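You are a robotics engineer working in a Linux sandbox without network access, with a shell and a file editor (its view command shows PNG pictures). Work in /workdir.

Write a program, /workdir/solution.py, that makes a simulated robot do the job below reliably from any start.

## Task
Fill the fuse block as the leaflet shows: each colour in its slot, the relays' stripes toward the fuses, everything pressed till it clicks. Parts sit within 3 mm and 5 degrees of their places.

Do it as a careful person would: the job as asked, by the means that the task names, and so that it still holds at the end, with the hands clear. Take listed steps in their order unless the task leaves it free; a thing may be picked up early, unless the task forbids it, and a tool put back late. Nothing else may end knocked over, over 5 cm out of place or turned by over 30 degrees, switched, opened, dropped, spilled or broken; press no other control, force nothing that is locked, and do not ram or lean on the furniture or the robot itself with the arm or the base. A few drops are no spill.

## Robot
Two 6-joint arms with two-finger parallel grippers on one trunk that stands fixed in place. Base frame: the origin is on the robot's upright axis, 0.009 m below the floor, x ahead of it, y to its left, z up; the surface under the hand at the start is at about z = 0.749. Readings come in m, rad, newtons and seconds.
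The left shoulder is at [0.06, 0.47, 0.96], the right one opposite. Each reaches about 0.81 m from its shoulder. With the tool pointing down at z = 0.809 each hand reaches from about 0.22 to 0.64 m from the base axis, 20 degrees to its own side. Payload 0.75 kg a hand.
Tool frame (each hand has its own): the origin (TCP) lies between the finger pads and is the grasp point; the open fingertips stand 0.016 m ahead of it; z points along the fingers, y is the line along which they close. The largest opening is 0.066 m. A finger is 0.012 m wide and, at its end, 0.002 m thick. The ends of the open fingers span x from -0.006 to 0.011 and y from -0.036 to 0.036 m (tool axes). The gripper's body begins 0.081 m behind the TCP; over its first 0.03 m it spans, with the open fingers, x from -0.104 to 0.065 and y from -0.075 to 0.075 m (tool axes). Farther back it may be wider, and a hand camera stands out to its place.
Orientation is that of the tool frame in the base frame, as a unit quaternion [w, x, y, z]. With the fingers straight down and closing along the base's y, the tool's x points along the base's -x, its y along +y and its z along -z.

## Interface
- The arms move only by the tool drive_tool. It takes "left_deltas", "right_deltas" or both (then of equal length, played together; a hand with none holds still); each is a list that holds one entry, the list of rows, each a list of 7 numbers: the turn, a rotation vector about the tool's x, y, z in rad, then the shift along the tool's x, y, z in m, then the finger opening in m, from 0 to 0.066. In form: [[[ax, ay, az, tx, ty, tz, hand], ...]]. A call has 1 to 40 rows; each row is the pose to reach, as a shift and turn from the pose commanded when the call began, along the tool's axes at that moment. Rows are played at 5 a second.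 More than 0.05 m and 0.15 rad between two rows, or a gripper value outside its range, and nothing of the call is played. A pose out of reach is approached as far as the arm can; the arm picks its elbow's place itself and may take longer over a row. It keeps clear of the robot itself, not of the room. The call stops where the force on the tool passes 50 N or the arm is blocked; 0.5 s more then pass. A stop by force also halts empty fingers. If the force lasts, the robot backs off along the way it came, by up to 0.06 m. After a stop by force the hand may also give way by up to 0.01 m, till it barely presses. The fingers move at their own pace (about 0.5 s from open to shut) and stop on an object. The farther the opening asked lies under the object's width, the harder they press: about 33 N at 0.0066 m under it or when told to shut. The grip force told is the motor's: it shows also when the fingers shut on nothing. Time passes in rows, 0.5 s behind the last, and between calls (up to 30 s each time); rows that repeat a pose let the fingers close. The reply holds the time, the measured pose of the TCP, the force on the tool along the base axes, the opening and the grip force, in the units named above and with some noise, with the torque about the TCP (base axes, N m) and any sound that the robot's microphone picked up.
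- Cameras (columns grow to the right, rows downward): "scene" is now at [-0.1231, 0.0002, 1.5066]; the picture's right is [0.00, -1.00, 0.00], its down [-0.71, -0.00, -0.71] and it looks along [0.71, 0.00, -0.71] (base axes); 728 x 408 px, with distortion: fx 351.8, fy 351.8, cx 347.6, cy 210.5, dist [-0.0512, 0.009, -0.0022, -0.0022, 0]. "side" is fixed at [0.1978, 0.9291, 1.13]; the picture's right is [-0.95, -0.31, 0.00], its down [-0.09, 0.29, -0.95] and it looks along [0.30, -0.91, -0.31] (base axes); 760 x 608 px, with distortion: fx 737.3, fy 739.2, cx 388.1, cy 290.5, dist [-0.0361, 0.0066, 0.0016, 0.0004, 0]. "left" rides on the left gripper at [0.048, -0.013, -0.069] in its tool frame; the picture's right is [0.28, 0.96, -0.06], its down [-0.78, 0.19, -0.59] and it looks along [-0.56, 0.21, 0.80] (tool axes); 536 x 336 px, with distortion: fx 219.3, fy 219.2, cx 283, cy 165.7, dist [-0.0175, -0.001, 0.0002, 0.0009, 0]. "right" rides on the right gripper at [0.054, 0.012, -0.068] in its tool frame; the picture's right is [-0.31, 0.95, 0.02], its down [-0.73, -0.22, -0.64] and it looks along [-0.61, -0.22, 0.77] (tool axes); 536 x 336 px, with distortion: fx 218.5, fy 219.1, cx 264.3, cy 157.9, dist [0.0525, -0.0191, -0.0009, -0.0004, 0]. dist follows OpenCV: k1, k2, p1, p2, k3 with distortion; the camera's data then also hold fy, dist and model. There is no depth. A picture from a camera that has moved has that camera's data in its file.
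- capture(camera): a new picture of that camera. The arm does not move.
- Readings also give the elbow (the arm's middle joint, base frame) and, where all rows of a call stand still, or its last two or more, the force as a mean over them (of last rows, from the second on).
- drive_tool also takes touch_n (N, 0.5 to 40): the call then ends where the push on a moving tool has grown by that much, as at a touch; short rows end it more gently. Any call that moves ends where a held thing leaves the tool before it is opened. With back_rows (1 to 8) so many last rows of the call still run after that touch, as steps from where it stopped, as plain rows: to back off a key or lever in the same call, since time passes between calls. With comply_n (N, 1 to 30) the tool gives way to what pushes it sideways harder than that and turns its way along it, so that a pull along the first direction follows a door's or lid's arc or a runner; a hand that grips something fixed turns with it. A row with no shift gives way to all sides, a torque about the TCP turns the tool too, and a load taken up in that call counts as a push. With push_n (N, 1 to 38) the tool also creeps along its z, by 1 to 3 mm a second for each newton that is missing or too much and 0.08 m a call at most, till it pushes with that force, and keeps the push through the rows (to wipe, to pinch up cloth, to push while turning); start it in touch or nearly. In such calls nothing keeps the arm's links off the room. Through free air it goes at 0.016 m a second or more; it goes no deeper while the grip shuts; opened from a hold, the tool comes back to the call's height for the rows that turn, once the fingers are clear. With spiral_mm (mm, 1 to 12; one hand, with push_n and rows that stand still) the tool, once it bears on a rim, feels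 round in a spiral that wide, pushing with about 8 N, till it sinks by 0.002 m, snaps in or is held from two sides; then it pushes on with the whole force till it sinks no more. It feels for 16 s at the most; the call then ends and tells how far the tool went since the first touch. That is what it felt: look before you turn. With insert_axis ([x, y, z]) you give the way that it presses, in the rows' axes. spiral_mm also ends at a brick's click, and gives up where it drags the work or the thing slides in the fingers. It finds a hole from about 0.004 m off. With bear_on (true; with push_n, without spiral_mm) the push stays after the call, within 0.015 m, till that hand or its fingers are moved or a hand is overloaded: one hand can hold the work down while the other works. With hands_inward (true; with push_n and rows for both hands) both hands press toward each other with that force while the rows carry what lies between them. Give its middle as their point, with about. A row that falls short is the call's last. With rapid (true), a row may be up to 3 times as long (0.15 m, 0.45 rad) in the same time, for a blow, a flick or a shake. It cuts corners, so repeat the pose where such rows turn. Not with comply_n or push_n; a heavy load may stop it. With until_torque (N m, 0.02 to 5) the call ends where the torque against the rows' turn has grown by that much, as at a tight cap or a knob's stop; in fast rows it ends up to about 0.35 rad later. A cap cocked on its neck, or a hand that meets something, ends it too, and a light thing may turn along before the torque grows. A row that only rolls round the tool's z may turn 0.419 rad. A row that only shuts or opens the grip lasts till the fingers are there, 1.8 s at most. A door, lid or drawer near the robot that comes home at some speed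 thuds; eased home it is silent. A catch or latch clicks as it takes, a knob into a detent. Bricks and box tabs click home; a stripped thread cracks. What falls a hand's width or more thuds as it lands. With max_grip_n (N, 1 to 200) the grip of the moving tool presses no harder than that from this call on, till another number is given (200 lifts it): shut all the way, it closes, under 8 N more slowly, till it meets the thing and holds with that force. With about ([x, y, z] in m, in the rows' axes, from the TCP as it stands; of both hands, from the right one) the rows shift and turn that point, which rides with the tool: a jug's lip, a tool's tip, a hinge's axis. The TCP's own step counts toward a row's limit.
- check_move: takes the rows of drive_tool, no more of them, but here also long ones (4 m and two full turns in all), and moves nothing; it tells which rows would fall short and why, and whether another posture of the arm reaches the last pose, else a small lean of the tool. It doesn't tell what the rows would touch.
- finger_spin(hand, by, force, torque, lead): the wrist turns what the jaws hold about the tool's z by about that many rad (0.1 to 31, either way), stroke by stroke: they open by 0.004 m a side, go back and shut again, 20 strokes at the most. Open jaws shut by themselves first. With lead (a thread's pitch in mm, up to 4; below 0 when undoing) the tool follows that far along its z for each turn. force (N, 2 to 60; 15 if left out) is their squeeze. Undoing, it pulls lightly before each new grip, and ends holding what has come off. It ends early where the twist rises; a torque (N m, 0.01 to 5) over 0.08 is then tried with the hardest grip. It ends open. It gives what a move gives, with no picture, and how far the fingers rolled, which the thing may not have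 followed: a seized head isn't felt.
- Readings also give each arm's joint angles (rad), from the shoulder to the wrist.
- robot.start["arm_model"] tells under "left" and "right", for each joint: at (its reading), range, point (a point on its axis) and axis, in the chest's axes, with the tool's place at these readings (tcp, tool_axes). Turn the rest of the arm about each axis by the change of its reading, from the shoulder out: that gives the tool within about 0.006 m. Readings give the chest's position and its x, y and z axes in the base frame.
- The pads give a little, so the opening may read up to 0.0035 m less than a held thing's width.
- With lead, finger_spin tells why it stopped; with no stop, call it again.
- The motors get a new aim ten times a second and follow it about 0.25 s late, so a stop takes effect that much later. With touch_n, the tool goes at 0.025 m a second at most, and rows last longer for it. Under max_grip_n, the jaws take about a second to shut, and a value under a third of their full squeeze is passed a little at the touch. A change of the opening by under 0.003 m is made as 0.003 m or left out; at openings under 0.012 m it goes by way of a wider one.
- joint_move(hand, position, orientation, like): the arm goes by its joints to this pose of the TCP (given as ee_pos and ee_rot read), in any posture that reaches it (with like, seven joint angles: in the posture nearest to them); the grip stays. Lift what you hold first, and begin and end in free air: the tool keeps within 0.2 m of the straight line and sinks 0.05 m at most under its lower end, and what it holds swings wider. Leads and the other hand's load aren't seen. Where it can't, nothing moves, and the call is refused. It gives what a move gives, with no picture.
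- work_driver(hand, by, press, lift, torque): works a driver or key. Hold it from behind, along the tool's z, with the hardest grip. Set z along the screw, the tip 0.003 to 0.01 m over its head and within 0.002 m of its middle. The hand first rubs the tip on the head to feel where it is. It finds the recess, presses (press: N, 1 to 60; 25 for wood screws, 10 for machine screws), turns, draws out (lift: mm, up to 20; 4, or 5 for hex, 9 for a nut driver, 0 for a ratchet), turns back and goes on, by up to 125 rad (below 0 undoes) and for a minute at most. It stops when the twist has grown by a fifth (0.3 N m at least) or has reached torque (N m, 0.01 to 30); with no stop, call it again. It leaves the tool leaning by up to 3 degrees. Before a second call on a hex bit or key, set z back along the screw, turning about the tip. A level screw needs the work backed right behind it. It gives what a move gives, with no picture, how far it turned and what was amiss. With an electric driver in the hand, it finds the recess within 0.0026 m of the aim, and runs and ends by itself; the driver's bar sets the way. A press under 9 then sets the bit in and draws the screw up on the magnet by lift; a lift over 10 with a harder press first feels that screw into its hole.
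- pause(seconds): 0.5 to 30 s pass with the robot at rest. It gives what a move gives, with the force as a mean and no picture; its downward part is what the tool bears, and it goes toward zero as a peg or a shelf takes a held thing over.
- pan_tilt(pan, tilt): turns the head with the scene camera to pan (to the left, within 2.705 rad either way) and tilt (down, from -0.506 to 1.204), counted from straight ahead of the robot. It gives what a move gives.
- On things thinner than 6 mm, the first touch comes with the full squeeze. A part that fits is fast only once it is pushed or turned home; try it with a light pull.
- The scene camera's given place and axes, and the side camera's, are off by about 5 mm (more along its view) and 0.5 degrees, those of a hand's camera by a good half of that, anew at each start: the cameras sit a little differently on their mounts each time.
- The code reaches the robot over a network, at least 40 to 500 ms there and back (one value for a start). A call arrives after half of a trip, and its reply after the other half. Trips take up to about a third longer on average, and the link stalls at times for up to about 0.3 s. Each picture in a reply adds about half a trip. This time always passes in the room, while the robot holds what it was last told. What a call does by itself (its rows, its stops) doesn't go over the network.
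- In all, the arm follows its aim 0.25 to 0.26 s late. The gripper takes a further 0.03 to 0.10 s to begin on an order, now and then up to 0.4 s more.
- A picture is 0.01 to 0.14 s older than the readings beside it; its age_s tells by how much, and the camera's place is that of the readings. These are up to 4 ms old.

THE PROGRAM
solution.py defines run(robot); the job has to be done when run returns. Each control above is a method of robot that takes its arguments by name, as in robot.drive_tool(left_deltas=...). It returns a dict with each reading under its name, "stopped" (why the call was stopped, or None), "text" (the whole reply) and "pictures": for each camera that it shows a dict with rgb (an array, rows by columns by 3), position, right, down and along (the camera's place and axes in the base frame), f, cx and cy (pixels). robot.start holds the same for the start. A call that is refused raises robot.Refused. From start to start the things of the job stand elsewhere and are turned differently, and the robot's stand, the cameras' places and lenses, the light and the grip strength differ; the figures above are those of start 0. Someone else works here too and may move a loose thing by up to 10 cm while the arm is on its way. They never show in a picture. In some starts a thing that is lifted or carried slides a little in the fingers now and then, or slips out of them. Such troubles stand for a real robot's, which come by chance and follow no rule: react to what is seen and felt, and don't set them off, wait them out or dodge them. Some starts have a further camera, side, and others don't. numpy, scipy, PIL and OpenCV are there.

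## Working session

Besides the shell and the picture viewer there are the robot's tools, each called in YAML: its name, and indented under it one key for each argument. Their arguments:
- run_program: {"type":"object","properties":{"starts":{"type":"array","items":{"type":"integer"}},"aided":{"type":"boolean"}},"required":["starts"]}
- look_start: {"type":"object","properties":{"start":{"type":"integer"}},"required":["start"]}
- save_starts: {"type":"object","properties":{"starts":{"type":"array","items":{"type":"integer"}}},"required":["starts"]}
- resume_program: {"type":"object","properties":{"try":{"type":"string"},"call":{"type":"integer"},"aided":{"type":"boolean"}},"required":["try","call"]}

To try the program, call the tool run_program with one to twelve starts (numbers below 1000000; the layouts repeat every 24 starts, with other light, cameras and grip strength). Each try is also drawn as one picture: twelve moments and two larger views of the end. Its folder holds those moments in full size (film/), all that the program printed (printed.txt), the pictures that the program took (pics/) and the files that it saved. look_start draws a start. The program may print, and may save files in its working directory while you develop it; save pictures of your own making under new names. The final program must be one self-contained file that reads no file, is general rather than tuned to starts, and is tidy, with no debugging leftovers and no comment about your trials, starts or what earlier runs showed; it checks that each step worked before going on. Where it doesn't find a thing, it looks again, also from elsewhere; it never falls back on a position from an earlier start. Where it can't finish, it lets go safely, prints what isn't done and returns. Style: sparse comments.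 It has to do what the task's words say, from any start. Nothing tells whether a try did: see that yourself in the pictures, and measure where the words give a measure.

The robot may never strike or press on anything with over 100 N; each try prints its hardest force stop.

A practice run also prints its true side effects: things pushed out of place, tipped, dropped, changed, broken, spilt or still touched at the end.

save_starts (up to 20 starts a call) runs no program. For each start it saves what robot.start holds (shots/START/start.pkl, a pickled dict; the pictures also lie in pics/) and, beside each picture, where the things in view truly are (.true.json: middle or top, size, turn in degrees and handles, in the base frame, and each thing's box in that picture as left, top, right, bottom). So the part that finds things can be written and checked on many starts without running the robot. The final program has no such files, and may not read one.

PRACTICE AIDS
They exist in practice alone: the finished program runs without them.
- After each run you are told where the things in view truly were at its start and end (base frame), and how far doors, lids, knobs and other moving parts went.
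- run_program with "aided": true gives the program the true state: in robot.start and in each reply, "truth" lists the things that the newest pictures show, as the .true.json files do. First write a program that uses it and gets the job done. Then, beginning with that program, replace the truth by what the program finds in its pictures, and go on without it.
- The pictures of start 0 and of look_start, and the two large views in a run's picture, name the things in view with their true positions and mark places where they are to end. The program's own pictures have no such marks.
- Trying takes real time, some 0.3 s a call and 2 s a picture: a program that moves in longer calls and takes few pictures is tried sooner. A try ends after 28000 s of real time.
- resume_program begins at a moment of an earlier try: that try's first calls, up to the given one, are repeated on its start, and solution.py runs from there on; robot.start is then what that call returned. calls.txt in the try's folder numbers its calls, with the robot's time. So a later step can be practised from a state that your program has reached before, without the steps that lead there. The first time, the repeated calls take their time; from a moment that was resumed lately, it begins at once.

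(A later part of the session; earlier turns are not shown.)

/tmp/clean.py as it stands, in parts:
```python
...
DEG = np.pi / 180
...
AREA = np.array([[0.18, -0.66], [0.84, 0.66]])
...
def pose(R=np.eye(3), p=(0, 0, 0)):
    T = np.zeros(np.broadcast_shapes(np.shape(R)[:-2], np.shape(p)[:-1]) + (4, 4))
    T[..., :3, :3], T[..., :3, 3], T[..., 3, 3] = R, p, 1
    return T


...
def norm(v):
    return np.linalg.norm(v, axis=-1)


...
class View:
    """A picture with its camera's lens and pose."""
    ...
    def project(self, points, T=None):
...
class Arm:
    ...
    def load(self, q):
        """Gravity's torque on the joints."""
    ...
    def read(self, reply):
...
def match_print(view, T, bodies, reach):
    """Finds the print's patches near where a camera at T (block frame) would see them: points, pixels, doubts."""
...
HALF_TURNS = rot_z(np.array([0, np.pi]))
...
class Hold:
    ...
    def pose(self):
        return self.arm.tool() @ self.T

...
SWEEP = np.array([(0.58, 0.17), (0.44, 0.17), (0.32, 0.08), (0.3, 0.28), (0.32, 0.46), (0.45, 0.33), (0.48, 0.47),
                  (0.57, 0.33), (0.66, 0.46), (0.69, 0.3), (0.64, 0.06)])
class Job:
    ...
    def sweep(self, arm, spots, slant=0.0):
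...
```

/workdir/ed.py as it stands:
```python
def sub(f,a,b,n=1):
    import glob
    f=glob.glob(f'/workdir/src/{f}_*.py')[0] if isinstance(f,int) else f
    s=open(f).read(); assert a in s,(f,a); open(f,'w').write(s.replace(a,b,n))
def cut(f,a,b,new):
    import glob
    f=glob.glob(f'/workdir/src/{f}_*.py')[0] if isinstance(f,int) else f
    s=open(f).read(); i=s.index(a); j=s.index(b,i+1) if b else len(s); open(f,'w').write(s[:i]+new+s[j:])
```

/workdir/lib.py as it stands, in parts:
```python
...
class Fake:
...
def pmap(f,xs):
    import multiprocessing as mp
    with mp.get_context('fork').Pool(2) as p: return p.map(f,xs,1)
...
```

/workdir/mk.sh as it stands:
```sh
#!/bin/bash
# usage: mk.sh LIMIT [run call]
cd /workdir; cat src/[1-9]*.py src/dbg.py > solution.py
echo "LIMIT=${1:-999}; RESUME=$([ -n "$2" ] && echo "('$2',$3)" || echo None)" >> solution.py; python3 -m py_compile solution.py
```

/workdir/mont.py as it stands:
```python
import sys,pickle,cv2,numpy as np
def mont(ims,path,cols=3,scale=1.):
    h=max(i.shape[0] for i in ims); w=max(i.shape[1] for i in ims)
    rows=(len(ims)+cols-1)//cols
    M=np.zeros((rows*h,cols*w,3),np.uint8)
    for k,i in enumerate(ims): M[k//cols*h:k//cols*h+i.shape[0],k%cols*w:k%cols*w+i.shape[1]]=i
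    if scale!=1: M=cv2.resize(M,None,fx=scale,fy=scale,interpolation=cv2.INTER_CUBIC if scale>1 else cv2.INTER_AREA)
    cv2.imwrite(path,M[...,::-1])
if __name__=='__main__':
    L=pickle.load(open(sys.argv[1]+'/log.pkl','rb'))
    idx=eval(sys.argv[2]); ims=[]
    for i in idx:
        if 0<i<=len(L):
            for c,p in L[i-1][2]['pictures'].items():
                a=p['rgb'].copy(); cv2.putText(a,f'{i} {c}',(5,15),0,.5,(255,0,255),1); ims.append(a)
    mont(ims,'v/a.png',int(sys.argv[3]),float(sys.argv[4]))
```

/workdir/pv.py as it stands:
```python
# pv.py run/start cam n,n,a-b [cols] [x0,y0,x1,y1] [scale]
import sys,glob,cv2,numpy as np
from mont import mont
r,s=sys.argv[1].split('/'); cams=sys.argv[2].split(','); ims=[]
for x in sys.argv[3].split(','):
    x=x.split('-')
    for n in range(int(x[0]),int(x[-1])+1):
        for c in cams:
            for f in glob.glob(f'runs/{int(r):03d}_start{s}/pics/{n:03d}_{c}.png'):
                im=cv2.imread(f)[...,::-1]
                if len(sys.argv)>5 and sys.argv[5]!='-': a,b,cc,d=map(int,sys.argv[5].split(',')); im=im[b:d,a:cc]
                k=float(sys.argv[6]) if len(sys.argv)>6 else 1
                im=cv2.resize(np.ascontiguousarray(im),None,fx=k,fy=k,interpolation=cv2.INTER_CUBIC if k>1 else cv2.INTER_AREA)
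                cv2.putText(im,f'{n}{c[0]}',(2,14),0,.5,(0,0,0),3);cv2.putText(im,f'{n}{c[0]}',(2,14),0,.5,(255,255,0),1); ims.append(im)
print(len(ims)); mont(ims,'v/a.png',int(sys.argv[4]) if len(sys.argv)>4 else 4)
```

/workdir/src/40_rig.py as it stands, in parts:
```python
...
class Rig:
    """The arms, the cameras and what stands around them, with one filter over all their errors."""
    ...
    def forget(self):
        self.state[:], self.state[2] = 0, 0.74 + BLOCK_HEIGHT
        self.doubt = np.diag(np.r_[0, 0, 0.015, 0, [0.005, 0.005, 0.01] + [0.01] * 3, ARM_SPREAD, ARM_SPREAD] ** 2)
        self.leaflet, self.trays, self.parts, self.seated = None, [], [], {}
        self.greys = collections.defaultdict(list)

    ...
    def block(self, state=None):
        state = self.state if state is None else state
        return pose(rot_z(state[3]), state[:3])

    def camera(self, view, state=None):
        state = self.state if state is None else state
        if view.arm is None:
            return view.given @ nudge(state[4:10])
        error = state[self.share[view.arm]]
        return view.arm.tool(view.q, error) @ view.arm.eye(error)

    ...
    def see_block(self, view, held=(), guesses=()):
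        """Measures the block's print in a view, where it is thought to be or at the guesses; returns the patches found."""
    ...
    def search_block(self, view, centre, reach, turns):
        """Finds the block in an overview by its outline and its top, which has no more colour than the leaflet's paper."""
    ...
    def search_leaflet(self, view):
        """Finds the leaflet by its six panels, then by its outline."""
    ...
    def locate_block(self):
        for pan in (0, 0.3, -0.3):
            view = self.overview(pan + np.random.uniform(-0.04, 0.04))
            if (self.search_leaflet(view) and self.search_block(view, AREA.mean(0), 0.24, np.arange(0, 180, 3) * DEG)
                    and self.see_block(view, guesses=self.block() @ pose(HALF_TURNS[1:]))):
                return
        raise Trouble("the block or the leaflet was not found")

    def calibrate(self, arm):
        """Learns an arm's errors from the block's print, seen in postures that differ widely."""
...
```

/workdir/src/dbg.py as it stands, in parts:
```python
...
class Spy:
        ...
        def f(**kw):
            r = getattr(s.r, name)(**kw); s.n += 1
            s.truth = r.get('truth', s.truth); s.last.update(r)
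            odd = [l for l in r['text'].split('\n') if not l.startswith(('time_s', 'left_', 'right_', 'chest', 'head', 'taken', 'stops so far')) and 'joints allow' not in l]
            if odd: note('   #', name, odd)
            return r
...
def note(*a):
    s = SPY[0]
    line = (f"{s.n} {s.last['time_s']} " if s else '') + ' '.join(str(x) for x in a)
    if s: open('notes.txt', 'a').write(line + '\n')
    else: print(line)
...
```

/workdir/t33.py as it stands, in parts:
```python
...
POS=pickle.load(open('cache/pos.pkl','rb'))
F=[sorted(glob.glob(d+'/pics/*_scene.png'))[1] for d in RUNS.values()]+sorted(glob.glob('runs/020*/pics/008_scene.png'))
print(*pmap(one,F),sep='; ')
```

```bash
cd /workdir && cat src/80_job.py; for f in runs/0[4-5]*/notes.txt; do awk -v f=$f '/calibrate/{s+=$6; if($6>m)m=$6; n++} END{if(n)print s,m,n,f}' $f; done | sort -rn | head -12
```

```text
# ---------------------------------------------------------------- the job

STEPS, SEARCHES, PATIENCE = 10, 2, 5 * 3600
SWEEP = np.array([(0.58, 0.17), (0.44, 0.17), (0.32, 0.08), (0.3, 0.28), (0.32, 0.46), (0.45, 0.33), (0.48, 0.47),
                  (0.57, 0.33), (0.66, 0.46), (0.69, 0.3), (0.64, 0.06)])


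class Job:
    def __init__(self, robot):
        self.rig, self.deadline = Rig(robot), time.time() + PATIENCE
        self.order, self.colours, self.clicked = list(range(len(SEATS))), None, set()
        self.searches, self.tried = collections.Counter(), collections.defaultdict(list)
        self.idle = 0  # steps since a part was last picked up

    def set_up(self):
        rig, views = self.rig, []
        rig.forget()
        rig.locate_block()
        for arm in rig.arms:
            rig.calibrate(arm)
            views += self.sweep(arm, SWEEP * [1, -arm.side])
        overview = rig.overview()
        rig.see_block(overview)
        for view in views:
            view.T = rig.camera(view)
        rig.fit_leaflet(views + [overview])
        rig.trays = find_trays(rig, overview, views)
        self.colours = read_leaflet(rig)
        note("colours", self.colours)
        self.add_parts(views + [overview], collections.Counter(SOCKETS))
        far = [norm(place - rig.nearest_arm(place).shoulder) for place in apply(rig.block(), SEATS)]
        # The leaflet's steps go row by row; within a row, the awkward seats come first.
        self.order.sort(key=lambda seat: (-SEATS[seat, 1], SOCKETS[seat] is not CAN, SOCKETS[seat] is CAP, -far[seat]))

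    def open_seats(self):
        return [seat for seat in self.order if seat not in self.rig.seated]

    def suits(self, part, seat):
        return part.kind is SOCKETS[seat] and part.colour == self.colours[seat]

    def sweep(self, arm, spots, slant=0.0):
        rig, views = self.rig, []
        for spot in spots:
            side = UP + slant * rot_z(np.random.uniform(0, 2 * np.pi))[0]
            view = rig.look_at(arm, np.r_[spot, rig.table + 0.055], 0.2 - 0.05 * slant, side)
            if view:
                rig.see_block(view)
                views.append(view)
        return views

    def add_parts(self, views, wanted, colours=range(EDGY + 1), centre=0, radius=np.inf):
        """Looks in these views for so many more parts of each kind."""
        rig = self.rig
        for view in views:
            if view.paints is None:
                find_paints(rig, view)
        spots = [(0, WHITE, point) for shape, T in rig.trays if shape is TRAYS[1] for point in apply(T, POCKETS)]
        spots += spot_paints(rig, views)
        if len(wanted) == 1:
            spots += [(0, WHITE, point) for point in pale_places(rig)]
        spots = [(strength, colour, point) for strength, colour, point in spots if colour in colours
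                 and norm((point - centre)[:2]) < radius and norm(point - rig.nearest_arm(point).shoulder) < REACH]
        rig.parts = find_parts(rig, views, spots, wanted + collections.Counter(part.kind for part in rig.parts if part.worth > SURE))
        note("stock", *(describe(part) for part in rig.parts if norm((part.T[:3, 3] - centre)[:2]) < radius))

    def look_for(self, kind, colour, views, **where):
        """Checks the big things in an overview, then looks for one part in it and in these views."""
        rig = self.rig
        overview = rig.overview()
        if rig.see_block(overview) < 7:
            rig.search_block(overview, rig.state[:2], 0.12, rig.state[3] + np.arange(-36, 37, 3) * DEG)
        rig.trays = [next((old for old in rig.trays if unmoved(old[1], T)), (shape, T)) for shape, T in find_trays(rig, overview, views)]
        colours = (BLACK, WHITE) if colour >= BLACK else (RED, ORANGE, YELLOW) if colour <= YELLOW else (colour,)
        self.add_parts(views + [overview], collections.Counter({kind: 1 if where else 2}), (*colours, EDGY), **where)

    def inspect(self, arm, part):
        """Measures a part from close by and returns it anew; if it is gone, looks around for it."""
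        rig, point = self.rig, part.T[:3, 3]
        q, sight = rig.viewpoints(arm, point + UP * 0.004, 0.15)
        if len(q) < 20:
            q, sight = map(np.concatenate, zip((q, sight), rig.viewpoints(arm, point + UP * 0.004, 0.22, 0.4)))
        axis = unit(part.T[:3, 2 if abs(part.T[2, 2]) < 0.7 else 1] * [1, 1, 0]) * 0.8
        views, stale, found = [], 0.3 * np.random.rand(len(q)) * bool(part.failed), None
        for wish in (0, -axis, axis, np.cross(axis, UP), np.cross(UP, axis))[:len(q)]:
            i = np.argmin(norm(sight - unit(UP + wish)) + 0.12 * abs(q - arm.q).max(1) + stale)
            stale += 2 * ramp(norm(sight - sight[i]), 0.5, 0)
            views.append(rig.look(arm, q[i]))
            find_paints(rig, views[-1])
            if len(views) >= min(3, len(q)):
                shown = [view.around(point) for view in views]
                kinds = [kind for kind in KINDS if kind is part.kind or part.worth < 0.85 and part.colour in kind.colours]
                fits = [fit_part(rig, kind, shown, point, known=part.T) for kind in kinds]
                found = max(filter(None, fits), key=lambda fit: fit.worth, default=None)
                if not found or found.worth > 0.65 and found.margin > 0.025 and found.plain:
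                    break
        note(" inspect", arm.name, len(views), describe(part), "->", found and describe(found), found and mm(found.T[:3, 3] - point),
             found and round(found.margin, 2), found and round(getattr(found, "hue", 0)), *[film(view, (found or part).kind, (found or part).T) for view in views])
        rig.parts.remove(part)
        enough = np.interp(self.idle, (1, 3), (0.65, 0.44))
        if found and max(found.worth, found.share - 0.2) > min(0.55, enough):
            found.checked, found.failed = True, part.failed
            rig.parts = [other for other in rig.parts if not found.overlaps(other)] + [found]
            if found.worth > enough:
                return found
        if views:
            before = list(rig.parts)
            self.add_parts(views, collections.Counter({part.kind: 1}), centre=point, radius=0.06)
            if rig.parts == sorted(before, key=lambda part: -part.worth) and found in rig.parts:
                return found
            if part.worth > 0.7 and all(other in before or other.worth < SURE for other in rig.parts):
                ring = point[:2] + 0.07 * rot_z(np.arange(5) * 0.4 * np.pi)[:, :2, 0]
                self.look_for(part.kind, part.colour, views + self.sweep(arm, ring), centre=point, radius=0.16)
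        return None

    def search(self, seat):
        """Looks again for a part that is missing: first at finds that are too many, then everywhere."""
        rig, kind = self.rig, SOCKETS[seat]
        spare = [part for part in rig.parts if not part.checked and set(part.kind.colours) & set(kind.colours)
                 and sum(self.suits(part, other) for other in self.open_seats())
                 < sum((other.kind, other.colour) == (part.kind, part.colour) for other in rig.parts)]
        for part in sorted(spare, key=lambda part: part.worth):
            if part in rig.parts:
                found = self.inspect(rig.nearest_arm(part.T[:3, 3]), part)
                if found and self.suits(found, seat):
                    return
        self.searches[seat] += 1
        views = [view for arm in rig.arms for view in
                 self.sweep(arm, SWEEP * [1, -arm.side] + np.random.uniform(-0.05, 0.05, SWEEP.shape), 0.6 * (self.searches[seat] % 2))]
        self.look_for(kind, self.colours[seat], views)

    def sort_fuses(self):
        """Settles doubtful colours by how many of each are still wanted."""
        fuses = [part for part in self.rig.parts if part.kind is FUSE and part.worth > 0.6]
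        colours = [self.colours[seat] for seat in self.open_seats() if SOCKETS[seat] is FUSE]
        misses = abs(np.subtract.outer([fuse.hue for fuse in fuses], PART_HUES[colours]))
        for i, j in zip(*linear_sum_assignment(np.minimum(misses, 30) ** 2)):
            if misses[i, j] < 17:
                fuses[i].colour = colours[j]

    def choose(self, seat):
        """The part for a seat, or None; the seats that take the same sort get their share."""
        self.sort_fuses()
        seats = self.open_seats()
        parts = [part for part in self.rig.parts if self.suits(part, seat)]
        if not parts:
            return None, None
        rivals = [other for other in seats[seats.index(seat):] if self.suits(parts[0], other)]
        parts = sorted(parts, key=lambda part: -part.worth)
        sure = sum(part.worth > 0.7 for part in parts)
        routes = [Route(self.rig, other, seats[seats.index(seat):seats.index(other)], self.tried[other])
                  for other in rivals[:max(1, sure)]]
        costs = np.array([[route.start(part).cost for part in parts] for route in routes])
        fair = np.minimum(costs, [HOPELESS * (2 if part.checked else 0.8) for part in parts])
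        fair += [HOPELESS * ramp(part.worth, 0.7, 0.5) for part in parts]
        fair[0] *= 1.1
        best = linear_sum_assignment(fair)[1][0]
        best = best if np.isfinite(costs[0, best]) else fair[0].argmin()
        note(" plan", *costs[0].round(1), best, describe(parts[best]))
        return parts[best], routes[0]

    def offset(self, part, seat):
        """Where a part is against its place in a seat, if it stands in that the right way round; else None."""
        home = self.rig.block() @ homes_of(seat)[0]
        miss = part.T[:3, 3] - home[:3, 3]
        stands = self.suits(part, seat) and part.kind.agree(part.T, home) and norm(miss[:2]) < 0.005
        return miss if stands and miss[2] < ENGAGED else None

    def finish_seat(self, part, seat, clicked):
        """Makes sure that a part which stands in its seat is home: it has to click, or be flush where it clicked before."""
        rig, home = self.rig, homes_of(seat)[0]
        try:
            clicked = clicked or tamp(rig, seat, 2)
        finally:
            if not clicked:
                part.T = shifted(rig.block() @ home, UP * 0.003)
                rig.parts.append(part)
        if not clicked:
            part = seat in self.clicked and self.inspect(rig.nearest_arm(part.T[:3, 3]), part)
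            miss = self.offset(part, seat) if part else None
            note("  SILENT", miss)
            if miss is None or miss[2] > 0.002:
                return
            rig.parts.remove(part)
        rig.seated[seat] = part.kind, home
        self.clicked.add(seat)
        note("SEATED", seat)

    def secure(self):
        """Where a latch was heard to let go, presses on the parts nearest to that hand until one clicks again."""
        rig = self.rig
        for arm in rig.arms:
            hand, arm.popped_at = arm.popped_at, None
            rooms = {seat: rig.clearance(hand, kind.body.boxes(rig.block() @ T), 0) for seat, (kind, T) in rig.seated.items() if hand}
            hand and note("POPPED", {seat: mm(room) for seat, room in rooms.items()})
            for seat in sorted(rooms, key=rooms.get)[:4]:
                with contextlib.suppress(Trouble):
                    if rooms[seat] > 0.025 or tamp(rig, seat, 1):
                        break

    def move(self, route, part, seat_allowed):
        """Takes a part to the route's seat or to a better place on the table."""
        take = route.start(part)
        if np.isinf(take.cost):
            raise Trouble("there is no way to grip the part")
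        hold = Hold(self.rig, part, take)
        part.failed.append(take.grip)
        note(" take", round(take.cost, 1), "tilt", round(np.arccos(-(part.T @ take.approach)[2, 2]*.99999) / DEG), round(np.arccos(-take.grip[2, 2]*.99999) / DEG),
             "lean", round(norm(gap(take.grip, take.approach)[3:]) / DEG), "askew" * take.askew, mm(apply(take.grip, PAD_MIDDLE)), mm(take.width), mm(take.opening))
        try:
            hold.grasp()
            miss = self.offset(part, route.seat)
            if miss is not None and miss[2] < 0.003 and hold.latched():
                self.clicked.add(route.seat)
                return self.finish_seat(part, route.seat, take.arm.clicked)
            hold.lift()
            self.idle = 0
            home, place = route.destination(hold, seat_allowed)
            if home is not None:
                return self.finish_seat(part, route.seat, hold.insert(home))
        except Trouble as trouble:
            if not take.arm.hold:
                raise
            note("TROUBLE", trouble)
            hold.feel()
            place = route.destination(hold, False)[1]
        hold.set_down(part.T if place is None else place)

    def clear_away(self, part):
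        seat = min(self.order, key=lambda seat: (SOCKETS[seat] is not part.kind, not self.suits(part, seat), seat in self.rig.seated))
        note("CLEAR", describe(part))
        part = self.inspect(self.rig.nearest_arm(part.T[:3, 3]), part)
        if part and part.kind is SOCKETS[seat]:
            self.move(Route(self.rig, seat), part, False)

    def advance(self, seat):
        """Brings a part into a seat, or one step nearer to it."""
        rig = self.rig
        self.idle += 1
        for part in rig.parts:
            x, y, z = apply(inv(rig.block()), part.T[:3, 3]) - SEATS[seat]
            if z > 0 and np.hypot(x, y) < 0.045:
                if not self.suits(part, seat):
                    return self.clear_away(part)
                route = Route(rig, seat)
                break
        else:
            part, route = self.choose(seat)
        if (not part or part.worth < SURE and self.idle % 5 == 0
                or part.checked and np.isinf(route.start(part).cost) and not route.hindrance(part)):
            return self.search(seat)
        take = route.start(part)
        part = self.inspect(take.arm if np.isfinite(take.cost) else rig.nearest_arm(part.T[:3, 3]), part)
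        self.sort_fuses()
        if not part or not self.suits(part, seat):
            return
        if self.offset(part, seat) is not None and not part.failed:
            rig.parts.remove(part)
            part.failed.append(np.eye(4))
            return self.finish_seat(part, seat, False)
        take = route.start(part)
        hindrance = take.cost > AWKWARD and route.hindrance(part)
        if hindrance and len(hindrance.failed) < 2:
            return self.clear_away(hindrance)
        slides = part.kind is not CAN and part.worth > 0.65 and part.T[2, 3] < rig.state[2]
        if slides and (take.cost > HOPELESS or len(part.failed) > 3) and self.idle % 4:
            return drag(rig, part)
        self.tried[seat].append(take)
        self.move(route, part, True)

    def let_go(self):
        """Puts back whatever is still in a hand."""
        for arm in self.rig.arms:
            for _ in range(2):
                with contextlib.suppress(Trouble, self.rig.robot.Refused):
                    if arm.hold:
                        arm.hold.set_down(arm.hold.part.T)
            if arm.hold:
                arm.hold.leave(arm.hold.part.T)
                arm.jaws(OPEN)

    def attempt(self, step, *arguments):
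        """Runs a step; if it fails, frees the hands and returns False."""
        try:
            step(*arguments)
            return True
        except Exception as trouble:
            note("TROUBLE", trouble, "" if isinstance(trouble, Trouble) else traceback.format_exc().replace("\n", " | "))
            print(f"A step failed: {trouble}")
            self.let_go()
            return False

    def fill(self, seats):
        self.searches.clear()
        for seat in seats:
            self.idle = 0
            for _ in range(STEPS):
                if seat in self.rig.seated or self.searches[seat] > SEARCHES or time.time() > self.deadline:
                    break
                checkpoint(self, seat)
                self.attempt(self.advance, seat)
                self.attempt(self.secure)

    def check(self):
        """Looks over the filled seats, and reopens those whose part stands proud or is gone."""
        rig, views = self.rig, []
        for x, side in itertools.product((-0.09, 0, 0.09), (0.2, 0.9)):
            point = apply(rig.block(), [x, 0, 0.02])
            view = rig.look_at(rig.nearest_arm(point), point, 0.15, UP - side * rig.block()[:3, 1])
            if view and rig.see_block(view):
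                views.append(view)
        note("final", *[film(view, FUSE, rig.block() @ homes_of(8)[0]) for view in views])
        for seat in list(rig.seated):
            kind, home = rig.seated.pop(seat)
            place, boxes = rig.block() @ home, rig.fixtures()
            shown = [view for view in views if view.shows(view.project(apply(place, kind.core))).mean() > 0.6]
            (_, flush), *raised = (refine(kind.body, shown, shifted(place, UP * height), [0.001, 0.001, 0.003] + [0.004] * 3,
                                          boxes, (3, 2, 2), 0.0003) for height in (0, 0.004, 0.008))
            T, share = max(raised, key=lambda fit: fit[1])
            note("  check", seat, len(shown), round(flush, 2), round(share, 2), mm(T[2, 3] - place[2, 3]))
            if len(shown) > 1 and share > max(0.55, flush + 0.1) and T[2, 3] - place[2, 3] > 0.003:
                rig.parts.append(Part(kind, T, share, shown, boxes))
                rig.parts[-1].colour = self.colours[seat]
            elif len(shown) < 2 or flush > 0.43:
                rig.seated[seat] = kind, home

    def work(self):
        for row in (0, 0, 1, 1, 2, 2):
            self.fill(self.order[6 * row:6 * row + 6])
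        for _ in range(2):
            checkpoint(self, 0)
            self.attempt(self.check)
            if not self.open_seats():
                break
            self.fill(self.order)


def run(robot):
    job = Job(robot)
    if any(job.attempt(job.set_up) for _ in range(3)):
        job.work()
    job.attempt(job.rig.use, None)
    for seat in job.open_seats():
        print(f"Not done: the {SOCKETS[seat].name} in row {seat // 6 + 1}, place {seat % 6 + 1}.")
    print(f"{len(job.rig.seated)} of {len(SEATS)} parts are seated.")
2042.5 1106.2 16 runs/040_start62/notes.txt
120.5 32.7 12 runs/059_start1039/notes.txt
98.8 24.5 12 runs/053_start1024/notes.txt
67.3 13.3 12 runs/058_start1032/notes.txt
54.9 16.1 12 runs/055_start1027/notes.txt
44 12.4 12 runs/051_start1013/notes.txt
40.9 9.6 12 runs/058_start1035/notes.txt
40.6 12.2 12 runs/059_start1037/notes.txt
38.5 10.9 12 runs/040_start61/notes.txt
36.1 8.6 12 runs/053_start1021/notes.txt
36 10.8 12 runs/045_start61/notes.txt
34.8 10.0 12 runs/058_start1030/notes.txt
```

```bash
cd /workdir && ls runs/059_start1039/pics | head -30 | tr '\n' ' '; python3 pv.py 59/1039 left 9-22 3
```

```text
000_left.json 000_left.png 000_right.json 000_right.png 000_scene.json 000_scene.png 000_side.json 000_side.png 008_scene.json 008_scene.png 011_left.json 011_left.png 014_left.json 014_left.png 017_left.json 017_left.png 020_left.json 020_left.png 023_left.json 023_left.png 025_left.json 025_left.png 028_left.json 028_left.png 030_left.json 030_left.png 033_left.json 033_left.png 035_left.json 035_left.png 4
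```

View /workdir/v/a.png

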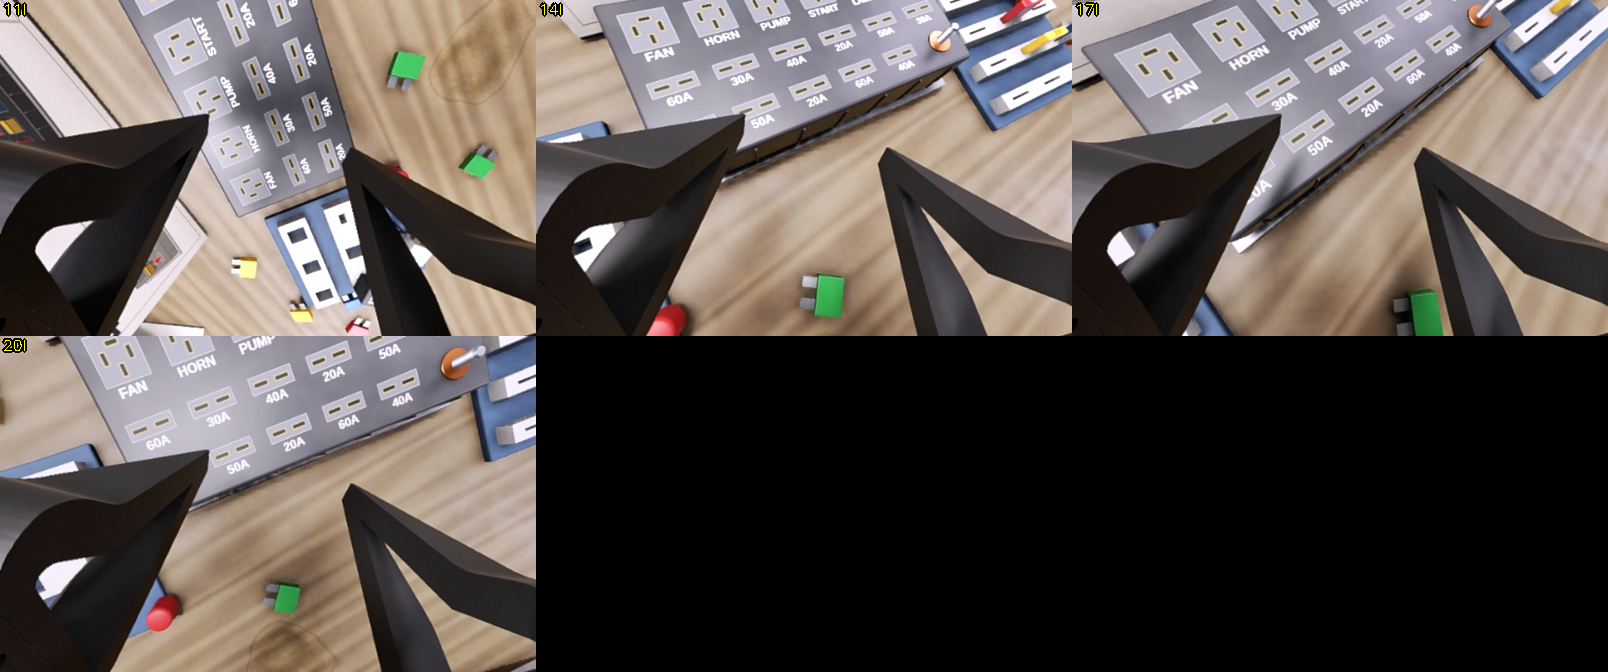

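```bash
cd /workdir && cat > t.py <<'E'
exec(open('lib.py').read())
from PIL import Image
def pic(f):
    p=json.load(open(f[:-4]+'.json')); p['rgb']=np.array(Image.open(f).convert('RGB')); return p
fs={}
for d in sorted(glob.glob('runs/0[4-5]*')):
    g=sorted(glob.glob(d+'/pics/*_scene.png'),key=lambda f:int(f.split('/')[-1].split('_')[0]))
    if len(g)>2 and 0<int(g[1].split('/')[-1].split('_')[0])<14 and '058_start1034' not in d: fs[d[5:]]=g[1:3]
def one(s):
    globals()['note']=lambda *a:0
    try:
        rig=Rig(Fake(0)); v,w=(View(pic(f)) for f in fs[s]); v.arm=v.q=w.arm=w.q=None
        rig.search_leaflet(v)
        ok=rig.search_block(v,AREA.mean(0),.24,np.arange(0,180,3)*DEG)
        n=rig.see_block(v,guesses=rig.block()@pose(HALF_TURNS[1:]))
        T=inv(rig.block())@rig.camera(w)
        P,px,_=match_print(w,T,[],3)
        return s,int(n),len(P),len(match_print(w,T,[],2)[0]),float(np.median(norm(w.project(P,T)-px)).round(2)) if len(P) else 9
    except Exception as e: return s,repr(e),0,0,0
R=pmap(one,sorted(fs))
print(len(R)); [print(r) for r in sorted(R,key=lambda r:r[3])[:8]]; print([r[4] for r in sorted(R,key=lambda r:-r[4])[:12]])
E
time python3 t.py 2>&1 | tail -30
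```

```text
64
('040_start62', 17, 0, 0, 9)
('045_start61', 18, 0, 0, 9)
('059_start1039', 27, 9, 1, 1.86)
('045_start498', 17, 17, 13, 0.16)
('057_start114', 19, 17, 14, 0.23)
('050_start1011', 17, 17, 16, 0.14)
('040_start60', 17, 17, 17, 0.29)
('040_start66', 17, 17, 17, 0.17)
[9, 9, 1.86, 0.29, 0.29, 0.25, 0.24, 0.23, 0.23, 0.23, 0.22, 0.22]
real	3m13.950s
user	6m6.476s
sys	0m5.880s
```

```bash
cd /workdir && python3 - <<'E'
from ed import *
sub(80,'''    def set_up(self):
        rig, views = self.rig, []
        rig.forget()
        rig.locate_block()
        for arm in rig.arms:
            rig.calibrate(arm)
            views += self.sweep(arm, SWEEP * [1, -arm.side])
        overview = rig.overview()
        rig.see_block(overview)
''','''    def survey(self):
        """Learns the arms' errors and looks the table over; starts afresh if the block was moved meanwhile."""
        rig = self.rig
        for _ in range(3):
            rig.forget()
            rig.locate_block()
            first, views = rig.state.copy(), []
            for arm in rig.arms:
                rig.calibrate(arm)
                views += self.sweep(arm, SWEEP * [1, -arm.side])
            overview = rig.overview()
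            if len(match_print(overview, inv(rig.block(first)) @ rig.camera(overview, first), [], 2)[0]) > 6:
                break
            note("BLOCK MOVED")
        return views, overview

    def set_up(self):
        rig = self.rig
        views, overview = self.survey()
        rig.see_block(overview)
''')
E
cat src/20_arm.py; ./mk.sh 80
```

```text
# ---------------------------------------------------------------- the arms

UPPER_ARM, FOREARM, HAND = np.hypot(0.3, 0.05955), 0.3, 0.1997
ELBOW_BEND = np.arctan2(0.05955, 0.3)
TOOL_AXES = np.array([[0, 0, 1.], [0, 1, 0], [-1, 0, 0]])
JOINTS = [0, 1, 3, 4, 5, 6]
TICK = 2 * np.pi / 4096
OPEN, REACH = 0.066, 0.815
# Spread of an arm's unknown errors: joint zeros, camera mount, base, elbow axis, wrist axis.
ARM_SPREAD = np.r_[[0.014] * 3, [0.04] * 3, [0.003] * 3, [0.005] * 3,
                   [0.0025] * 3, [0.003] * 2, [0.002] * 4]
STIFFNESS = np.array([150, 215, 236, 65, 70, 30])
PAD_MIDDLE = np.array([0, 0, 0.011])
SAG = np.array([0, 2.0, 2.0, 8, 7, 0]) * 1e-3
STICK = np.array([5, 4.9, 5.5, 4.5, 3.8, 5.5]) * 1e-3
STICK_PER_LOAD = np.array([0, 0.9, 0.9, 0, 0, 0]) * 1e-3
# A finger's sections: z, least and most x, inner and outer y.
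FINGER = np.array([(16, -5, 6, 0, 1), (-23, -17, 19, 3, 21), (-45, -26, 27, 4, 28), (-81, -24, 24, 5, 28)]) * MM


def finger_points(depths, across=2):
    sections = np.array([np.interp(depths, FINGER[::-1, 0], column) for column in FINGER[::-1].T]).T
    return np.concatenate([grid(np.linspace(a, b, across), (c, d), [z]) for z, a, b, c, d in sections])


FINGER_BALLS = np.r_[np.insert(finger_points(np.arange(16, -9, -4) * MM, 3), 3, 0, 1),
                     np.insert(finger_points(np.array([-15, -23, -33, -45, -60]) * MM, 4), 3, 0.002, 1)]
HAND_BALLS = np.r_[grid((-17, 8), np.linspace(-66, 66, 9), [-91], [15]), grid([-101], (-18, 0, 18), [-97], [5]),
                   grid([-109], (-18, 18), [-117], [5]), grid((-85, -50, -12), [0], [-118], [25]),
                   [(30, 0, -88, 12), (0, 0, -160, 40)]] * MM + [0, 0, 0, 0.004]


class Trouble(Exception):
    """A step did not work."""


class Arm:
    """Kinematics and motion; makes up for the joints' sag and friction."""

    def __init__(self, robot, name):
        self.robot, self.name = robot, name
        self.side = -1 if name == "left" else 1
        model = robot.start["arm_model"][name]
        self.shoulder = np.array(model["point"][1]) + robot.start["chest position"]
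        self.low, self.high = np.array(model["range"])[JOINTS].T
        self.error = np.zeros(len(ARM_SPREAD))
        self.way, self.trim = np.zeros(6), np.zeros(6)
        self.grip, self.parked, self.hold = OPEN, False, None
        self.clicked, self.popped_at = False, None
        self.read(robot.start)
        self.aim, self.in_step = self.q, False
        self.mount = inv(self.nominal(self.q)) @ View(robot.start["pictures"][name]).given

    def chain(self, q, error=np.zeros(len(ARM_SPREAD))):
        """The joints' points and axes, and the tool's pose."""
        s, o, q = self.side, self.shoulder + error[12:15], np.moveaxis(q + error[:6], -1, 0)
        base = rot([*error[15:17], 0]) @ rot_z(s * q[0])
        elbow = o + (base @ rot_y(q[1] + ELBOW_BEND))[..., 2] * UPPER_ARM * (1 + error[19])
        fore = base @ rot_y(q[1] + q[2] - np.pi / 2) @ rot_z(error[17])
        wrist = elbow + fore[..., 0] * FOREARM * (1 + error[20])
        rolled = fore @ rot_x(s * q[3]) @ rot_z(error[18])
        hand = rolled @ rot_y(q[4]) @ rot_x(s * q[5])
        axes = s * UP, base[..., 1], base[..., 1], s * fore[..., 0], rolled[..., 1], s * hand[..., 0]
        return (o, o, elbow, wrist, wrist, wrist), axes, pose(hand @ TOOL_AXES, wrist + hand[..., 0] * HAND)

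    def nominal(self, q):
        return self.chain(q)[2]

    def tool(self, q=None, error=None):
        return self.chain(self.q if q is None else q, self.error if error is None else error)[2]

    def eye(self, error=None):
        """The camera's pose in the tool frame."""
        return self.mount @ nudge((self.error if error is None else error)[6:12])

    def rates(self, q, point=None):
        """Speed of a point on the tool, and the tool's spin, for each joint."""
        points, axes, tool = map(np.array, self.chain(q))
        return np.r_[np.cross(axes, (tool[:3, 3] if point is None else point) - points).T, axes.T]

    def load(self, q):
        """Gravity's torque on the joints."""
        p, axes, tool = map(np.array, self.chain(q))
        torque = np.zeros(6)
        for mass, centre, n in ((1.156, p[1] + 0.68 * (p[2] - p[1]), 2), (1.42, p[2] + 0.6 * (p[3] - p[2]), 3),
                                (0.8, p[3] + 0.095 * tool[:3, 2] - 0.019 * tool[:3, 0], 6)):
            lever = centre - p[:n]
            torque[:n] += 9.81 * mass * (lever[:, 0] * axes[:n, 1] - lever[:, 1] * axes[:n, 0])
        return torque

    def joints(self, T):
        """The joint readings that go with a reading of the tool's pose."""
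        w = T[..., :3, 3] - T[..., :3, 2] * HAND - self.shoulder
        a, b = UPPER_ARM, FOREARM
        d = np.clip(norm(w), 0.05, a + b - 1e-6)
        q1 = np.arctan2(norm(w[..., :2]), w[..., 2]) - np.arccos((a * a + d * d - b * b) / (2 * a * d)) - ELBOW_BEND
        q2 = np.pi - np.arccos((a * a + b * b - d * d) / (2 * a * b)) + ELBOW_BEND
        M = rot_y(np.pi / 2 - q1 - q2) @ rot_z(-heading(w)) @ T[..., :3, :3] @ TOOL_AXES.T
        return np.stack([self.side * heading(w), q1, q2, self.side * np.arctan2(M[..., 1, 0], -M[..., 2, 0]),
                         np.arccos(np.clip(M[..., 0, 0], -1, 1)), self.side * np.arctan2(M[..., 0, 1], M[..., 0, 2])], -1)

    def slack(self, q):
        """How far a posture is from the joints' ends, a straight elbow and a straight wrist (rad)."""
        ends = np.minimum(q - self.low, self.high - q).min(-1)
        return np.minimum(ends, np.minimum((q[..., 2] - ELBOW_BEND - 0.1) / 4, (q[..., 4] - 0.1) / 2))

    def solve(self, T, rounds=2):
        """The joint readings at which the tool truly is at T; they have no slack if it can't get there."""
        aim = shifted(T, -self.error[12:15])
        for _ in range(rounds):
            aim = aim @ inv(self.tool(self.joints(aim) - self.error[:6])) @ T
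        return self.joints(aim) - self.error[:6]

    def lean_to_reach(self, T):
        """Poses turned about the pads just so far that the wrist comes within reach, and by how much."""
        point = apply(T, PAD_MIDDLE)
        back, home = T[:, :3, 3] - T[:, :3, 2] * HAND - point, self.shoulder + self.error[12:15] - point
        axis, angle = unit(np.cross(back, home)), np.zeros(len(T))
        for _ in range(5):
            wrist = back * np.cos(angle)[:, None] + np.cross(axis, back) * np.sin(angle)[:, None]
            bend = np.clip(np.arccos(unit(wrist - home)[:, 2]) - ELBOW_BEND - self.high[1] - self.error[1] + 0.025, 0.14, 1)
            reach = UPPER_ARM * np.cos(bend) + np.sqrt(FOREARM ** 2 - (UPPER_ARM * np.sin(bend)) ** 2)
            allowed = (norm(back) ** 2 + norm(home) ** 2 - reach ** 2) / (2 * norm(back) * norm(home))
            angle = np.maximum(0, np.arccos((unit(back) * unit(home)).sum(1)) - np.arccos(np.clip(allowed, -1, 1)))
        R = Rotation.from_rotvec(axis * angle[:, None]).as_matrix() @ T[:, :3, :3]
        return pose(R, point - R @ PAD_MIDDLE), angle

    def strength(self, q):
        """How hard it can push down before the shoulder's command meets the joint's end (N)."""
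        return np.maximum(self.high[1] - q[..., 1], 0) * STIFFNESS[1] / norm((self.nominal(q)[..., :3, 3] - self.shoulder)[..., :2])

    def body(self, q, opening, held=()):
        """Balls that make up the hand, what it holds and the forearm: centres and radii."""
        points, _, tool = self.chain(q, self.error)
        lens = [[*apply(self.eye(), [0, 0, -0.008]), 0.02]]
        balls = np.r_[FINGER_BALLS, FINGER_BALLS * [1, -1, 1, 1], HAND_BALLS, lens, np.pad(np.reshape(held, (-1, 3)), ((0, 0), (0, 1)))]
        sides = np.pad(np.repeat([0.5, -0.5], len(FINGER_BALLS)), (0, len(balls) - 2 * len(FINGER_BALLS)))
        hand = apply(tool, balls[:, :3]) + np.multiply.outer(opening, sides)[..., None] * tool[..., None, :3, 1]
        fore = points[3][..., None, :] + (points[2] - points[3])[..., None, :] * np.linspace(0, 0.75, 6)[:, None]
        return np.concatenate([hand, fore], -2), np.r_[balls[:, 3], [0.04] * 6]

    def read(self, reply):
        n = self.name
        q = np.array(reply[n + "_joint angles"])[JOINTS]
        J = self.rates(q)[:3]
        miss = reply[n + "_ee_pos"] - self.nominal(q)[:3, 3]
        self.q = q + J.T @ np.linalg.solve(J @ J.T + 0.05 * np.eye(3), miss)
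        self.width = reply[n + "_gripper_width"]
        self.listen(reply)

    def listen(self, reply):
        """Notes a latch that takes, and where the hand is when one lets go."""
        self.clicked |= bool(re.search(r"heard:.*(snap|click)", reply["text"]))
        if re.search(r"heard:.*pop", reply["text"]):
            self.popped_at = self.body(self.q, self.width)

    def command(self, q, way=0):
        """What to ask of the motors so that joints moving this way come to rest at q."""
        load = self.load(q)
        return q + self.trim - SAG * load + way * (STICK + STICK_PER_LOAD * abs(load))

    def restart(self, q):
        """A joint move, after which the commanded posture is known exactly."""
        q = np.clip(self.command(q), self.low + 0.002, self.high - 0.002)
        T = self.nominal(q)
        x, y, z, w = Rotation.from_matrix(T[:3, :3]).as_quat().tolist()
        try:
            self.read(self.robot.joint_move(hand=self.name, position=T[:3, 3].tolist(), orientation=[w, x, y, z],
                                            like=np.insert(q, 2, 0).tolist()))
        except self.robot.Refused:
            return
        self.aim, self.way, self.in_step = q, np.zeros(6), True

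    def send(self, aims, **options):
        """Plays commanded postures; returns the reply."""
        aims = np.clip(aims, self.low + 0.002, self.high - 0.002)
        for i in range(0, len(aims), 40):
            start = self.nominal(self.aim)
            poses = [self.nominal(q) for q in aims[i:i + 40]]
            steps = np.array([gap(a, b) for a, b in zip([start] + poses, poses)])
            if norm(steps[:, :3]).max() > 0.048 or norm(steps[:, 3:]).max() > 0.14:
                options["rapid"] = True
            rows = [np.roll(gap(start, T), 3).tolist() + [float(self.grip)] for T in poses]
            self.reply = self.robot.drive_tool(**{self.name + "_deltas": [rows]}, **options)
            self.read(self.reply)
            self.aim = aims[i:i + 40][-1]
            self.in_step &= "out of reach" not in self.reply["text"]
            if self.reply["stopped"] or "now the measured" in self.reply["text"]:
                for arm in (self, self.partner):
                    arm.aim, arm.in_step = arm.q, False
                break
        return self.reply

    def follow(self, path, push=0.0, **options):
        """Plays postures to be reached, with a downward push on top (N)."""
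        aims, q = [], self.q
        for target in path:
            moved = abs(target - q) > 0.55 * TICK
            self.way = np.where(moved, np.sign(target - q), self.way * 0.6)
            q = np.where(moved, target, q)
            aims.append(self.command(target, self.way) - min(push, self.strength(target)) * self.rates(target)[2] / STIFFNESS)
        return self.send(aims, **options)

    def posture(self, T):
        """The joint readings for a pose, leaning it into reach."""
        q = self.solve(self.lean_to_reach(T.reshape(-1, 4, 4))[0].reshape(T.shape))
        if self.slack(q).min() < 0:
            raise Trouble("out of reach")
        return q

    def line(self, T, step=0.012, **options):
        """Moves the tool straight to T."""
        start = self.tool()
        x = gap(start, T)
        n = int(np.ceil(max(norm(x[:3]), norm(x[3:]) * 0.15) / step * 1.5)) + 1
        path = self.posture(np.array([start @ nudge(x * np.sin(np.pi / 2 * (i + 1) / n)) for i in range(n)]))
        if abs(path[-1] - self.q).max() > 2:
            raise Trouble("the wrist would have to flip")
        return self.follow(path, **options)

    def settle(self, T, tolerance, tries, step=0.012, leeway=0.002):
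        """Moves to T and takes out what the joints fall short by; the height may stay off by the leeway."""
        T = self.tool(self.posture(T))
        for _ in range(tries):
            self.line(T, step)
            miss = T[:3, 3] - self.tool()[:3, 3]
            note("    settle", mm(miss))
            miss[2] *= abs(miss[2]) > leeway
            if norm(miss) < tolerance:
                break
            T = shifted(self.tool(), miss * [1, 1, 0.7])
            self.trim = self.trim + 0.3 * np.linalg.pinv(self.rates(self.q)[:3], 0.05) @ np.clip(miss, -0.003, 0.003)

    def bear_down(self, force):
        """Pushes down unless something has clicked; True if the arm could push harder."""
        if self.clicked or self.follow([self.q] * 2, force)["stopped"]:
            return False
        note("  press", force, mm(self.hold.height() if self.hold else self.tool()[2, 3]), self.reply[self.name + "_contact_force"], round(self.strength(self.q)), self.clicked)
        return force <= self.strength(self.q) + 5

    def rise(self, by):
        self.line(shifted(self.tool(), UP * by))

    def withdraw(self):
        """Lifts the open fingers off a part in stages; one that catches on it is eased aside."""
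        goal = self.tool()[2, 3] + 0.036
        for _ in range(7):
            T = shifted(self.tool(), UP * 0.023)
            force = self.line(T)[self.name + "_contact_force"]
            note("    withdraw", mm(self.tool()[:3, 3] - T[:3, 3]), force, mm(self.width - self.grip))
            if self.tool()[2, 3] > goal:
                return
            if self.tool()[2, 3] < T[2, 3] - 0.01:
                note("  CAUGHT")
                self.line(self.tool() @ pose(p=[0, 0.003 * np.sign(force @ T[:3, 1]), 0]))

    def relax(self):
        """Takes the push off."""
        self.way = np.zeros(6)
        self.follow([self.q])

    def swing(self, postures, pace=1.0):
        """Moves by the joints through these postures."""
        knots, self.trim = np.array([self.q] + list(postures)), np.zeros(6)
        cost = [max(abs(b - a).max() / 0.3, norm(self.rates(a)[3:] @ (b - a)) / 0.3, norm(self.rates(b)[3:] @ (b - a)) / 0.3,
                    norm(self.rates(a)[:3] @ (b - a)) / 0.07, norm(self.rates(b)[:3] @ (b - a)) / 0.07, 1e-6) / pace
                for a, b in zip(knots, knots[1:])]
        at = np.r_[0, np.cumsum(cost)]
        n = int(np.ceil(at[-1] + 2))
        speed = np.minimum(1, np.minimum(np.arange(1, n + 1) / 2, (np.arange(n, 0, -1) - 0.7) / 2.5))
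        times = np.cumsum(speed) / speed.sum() * at[-1]
        reply = self.follow(np.array([np.interp(times, at, k) for k in knots.T]).T)
        if reply["stopped"]:
            raise Trouble(reply["stopped"])
        if not self.in_step or abs(self.q - knots[-1]).max() > 0.15:
            self.restart(knots[-1])

    def jaws(self, opening, **options):
        self.grip = opening
        return self.send([self.aim], **options)


def tool_turn(direction, tilt, camera_on_top=True):
    """Fingers leaning from straight down toward a direction."""
    flip = np.diag([1., -1, -1]) if camera_on_top else np.diag([-1., 1, -1])
    return rot_z(direction) @ rot_y(-tilt) @ flip
```

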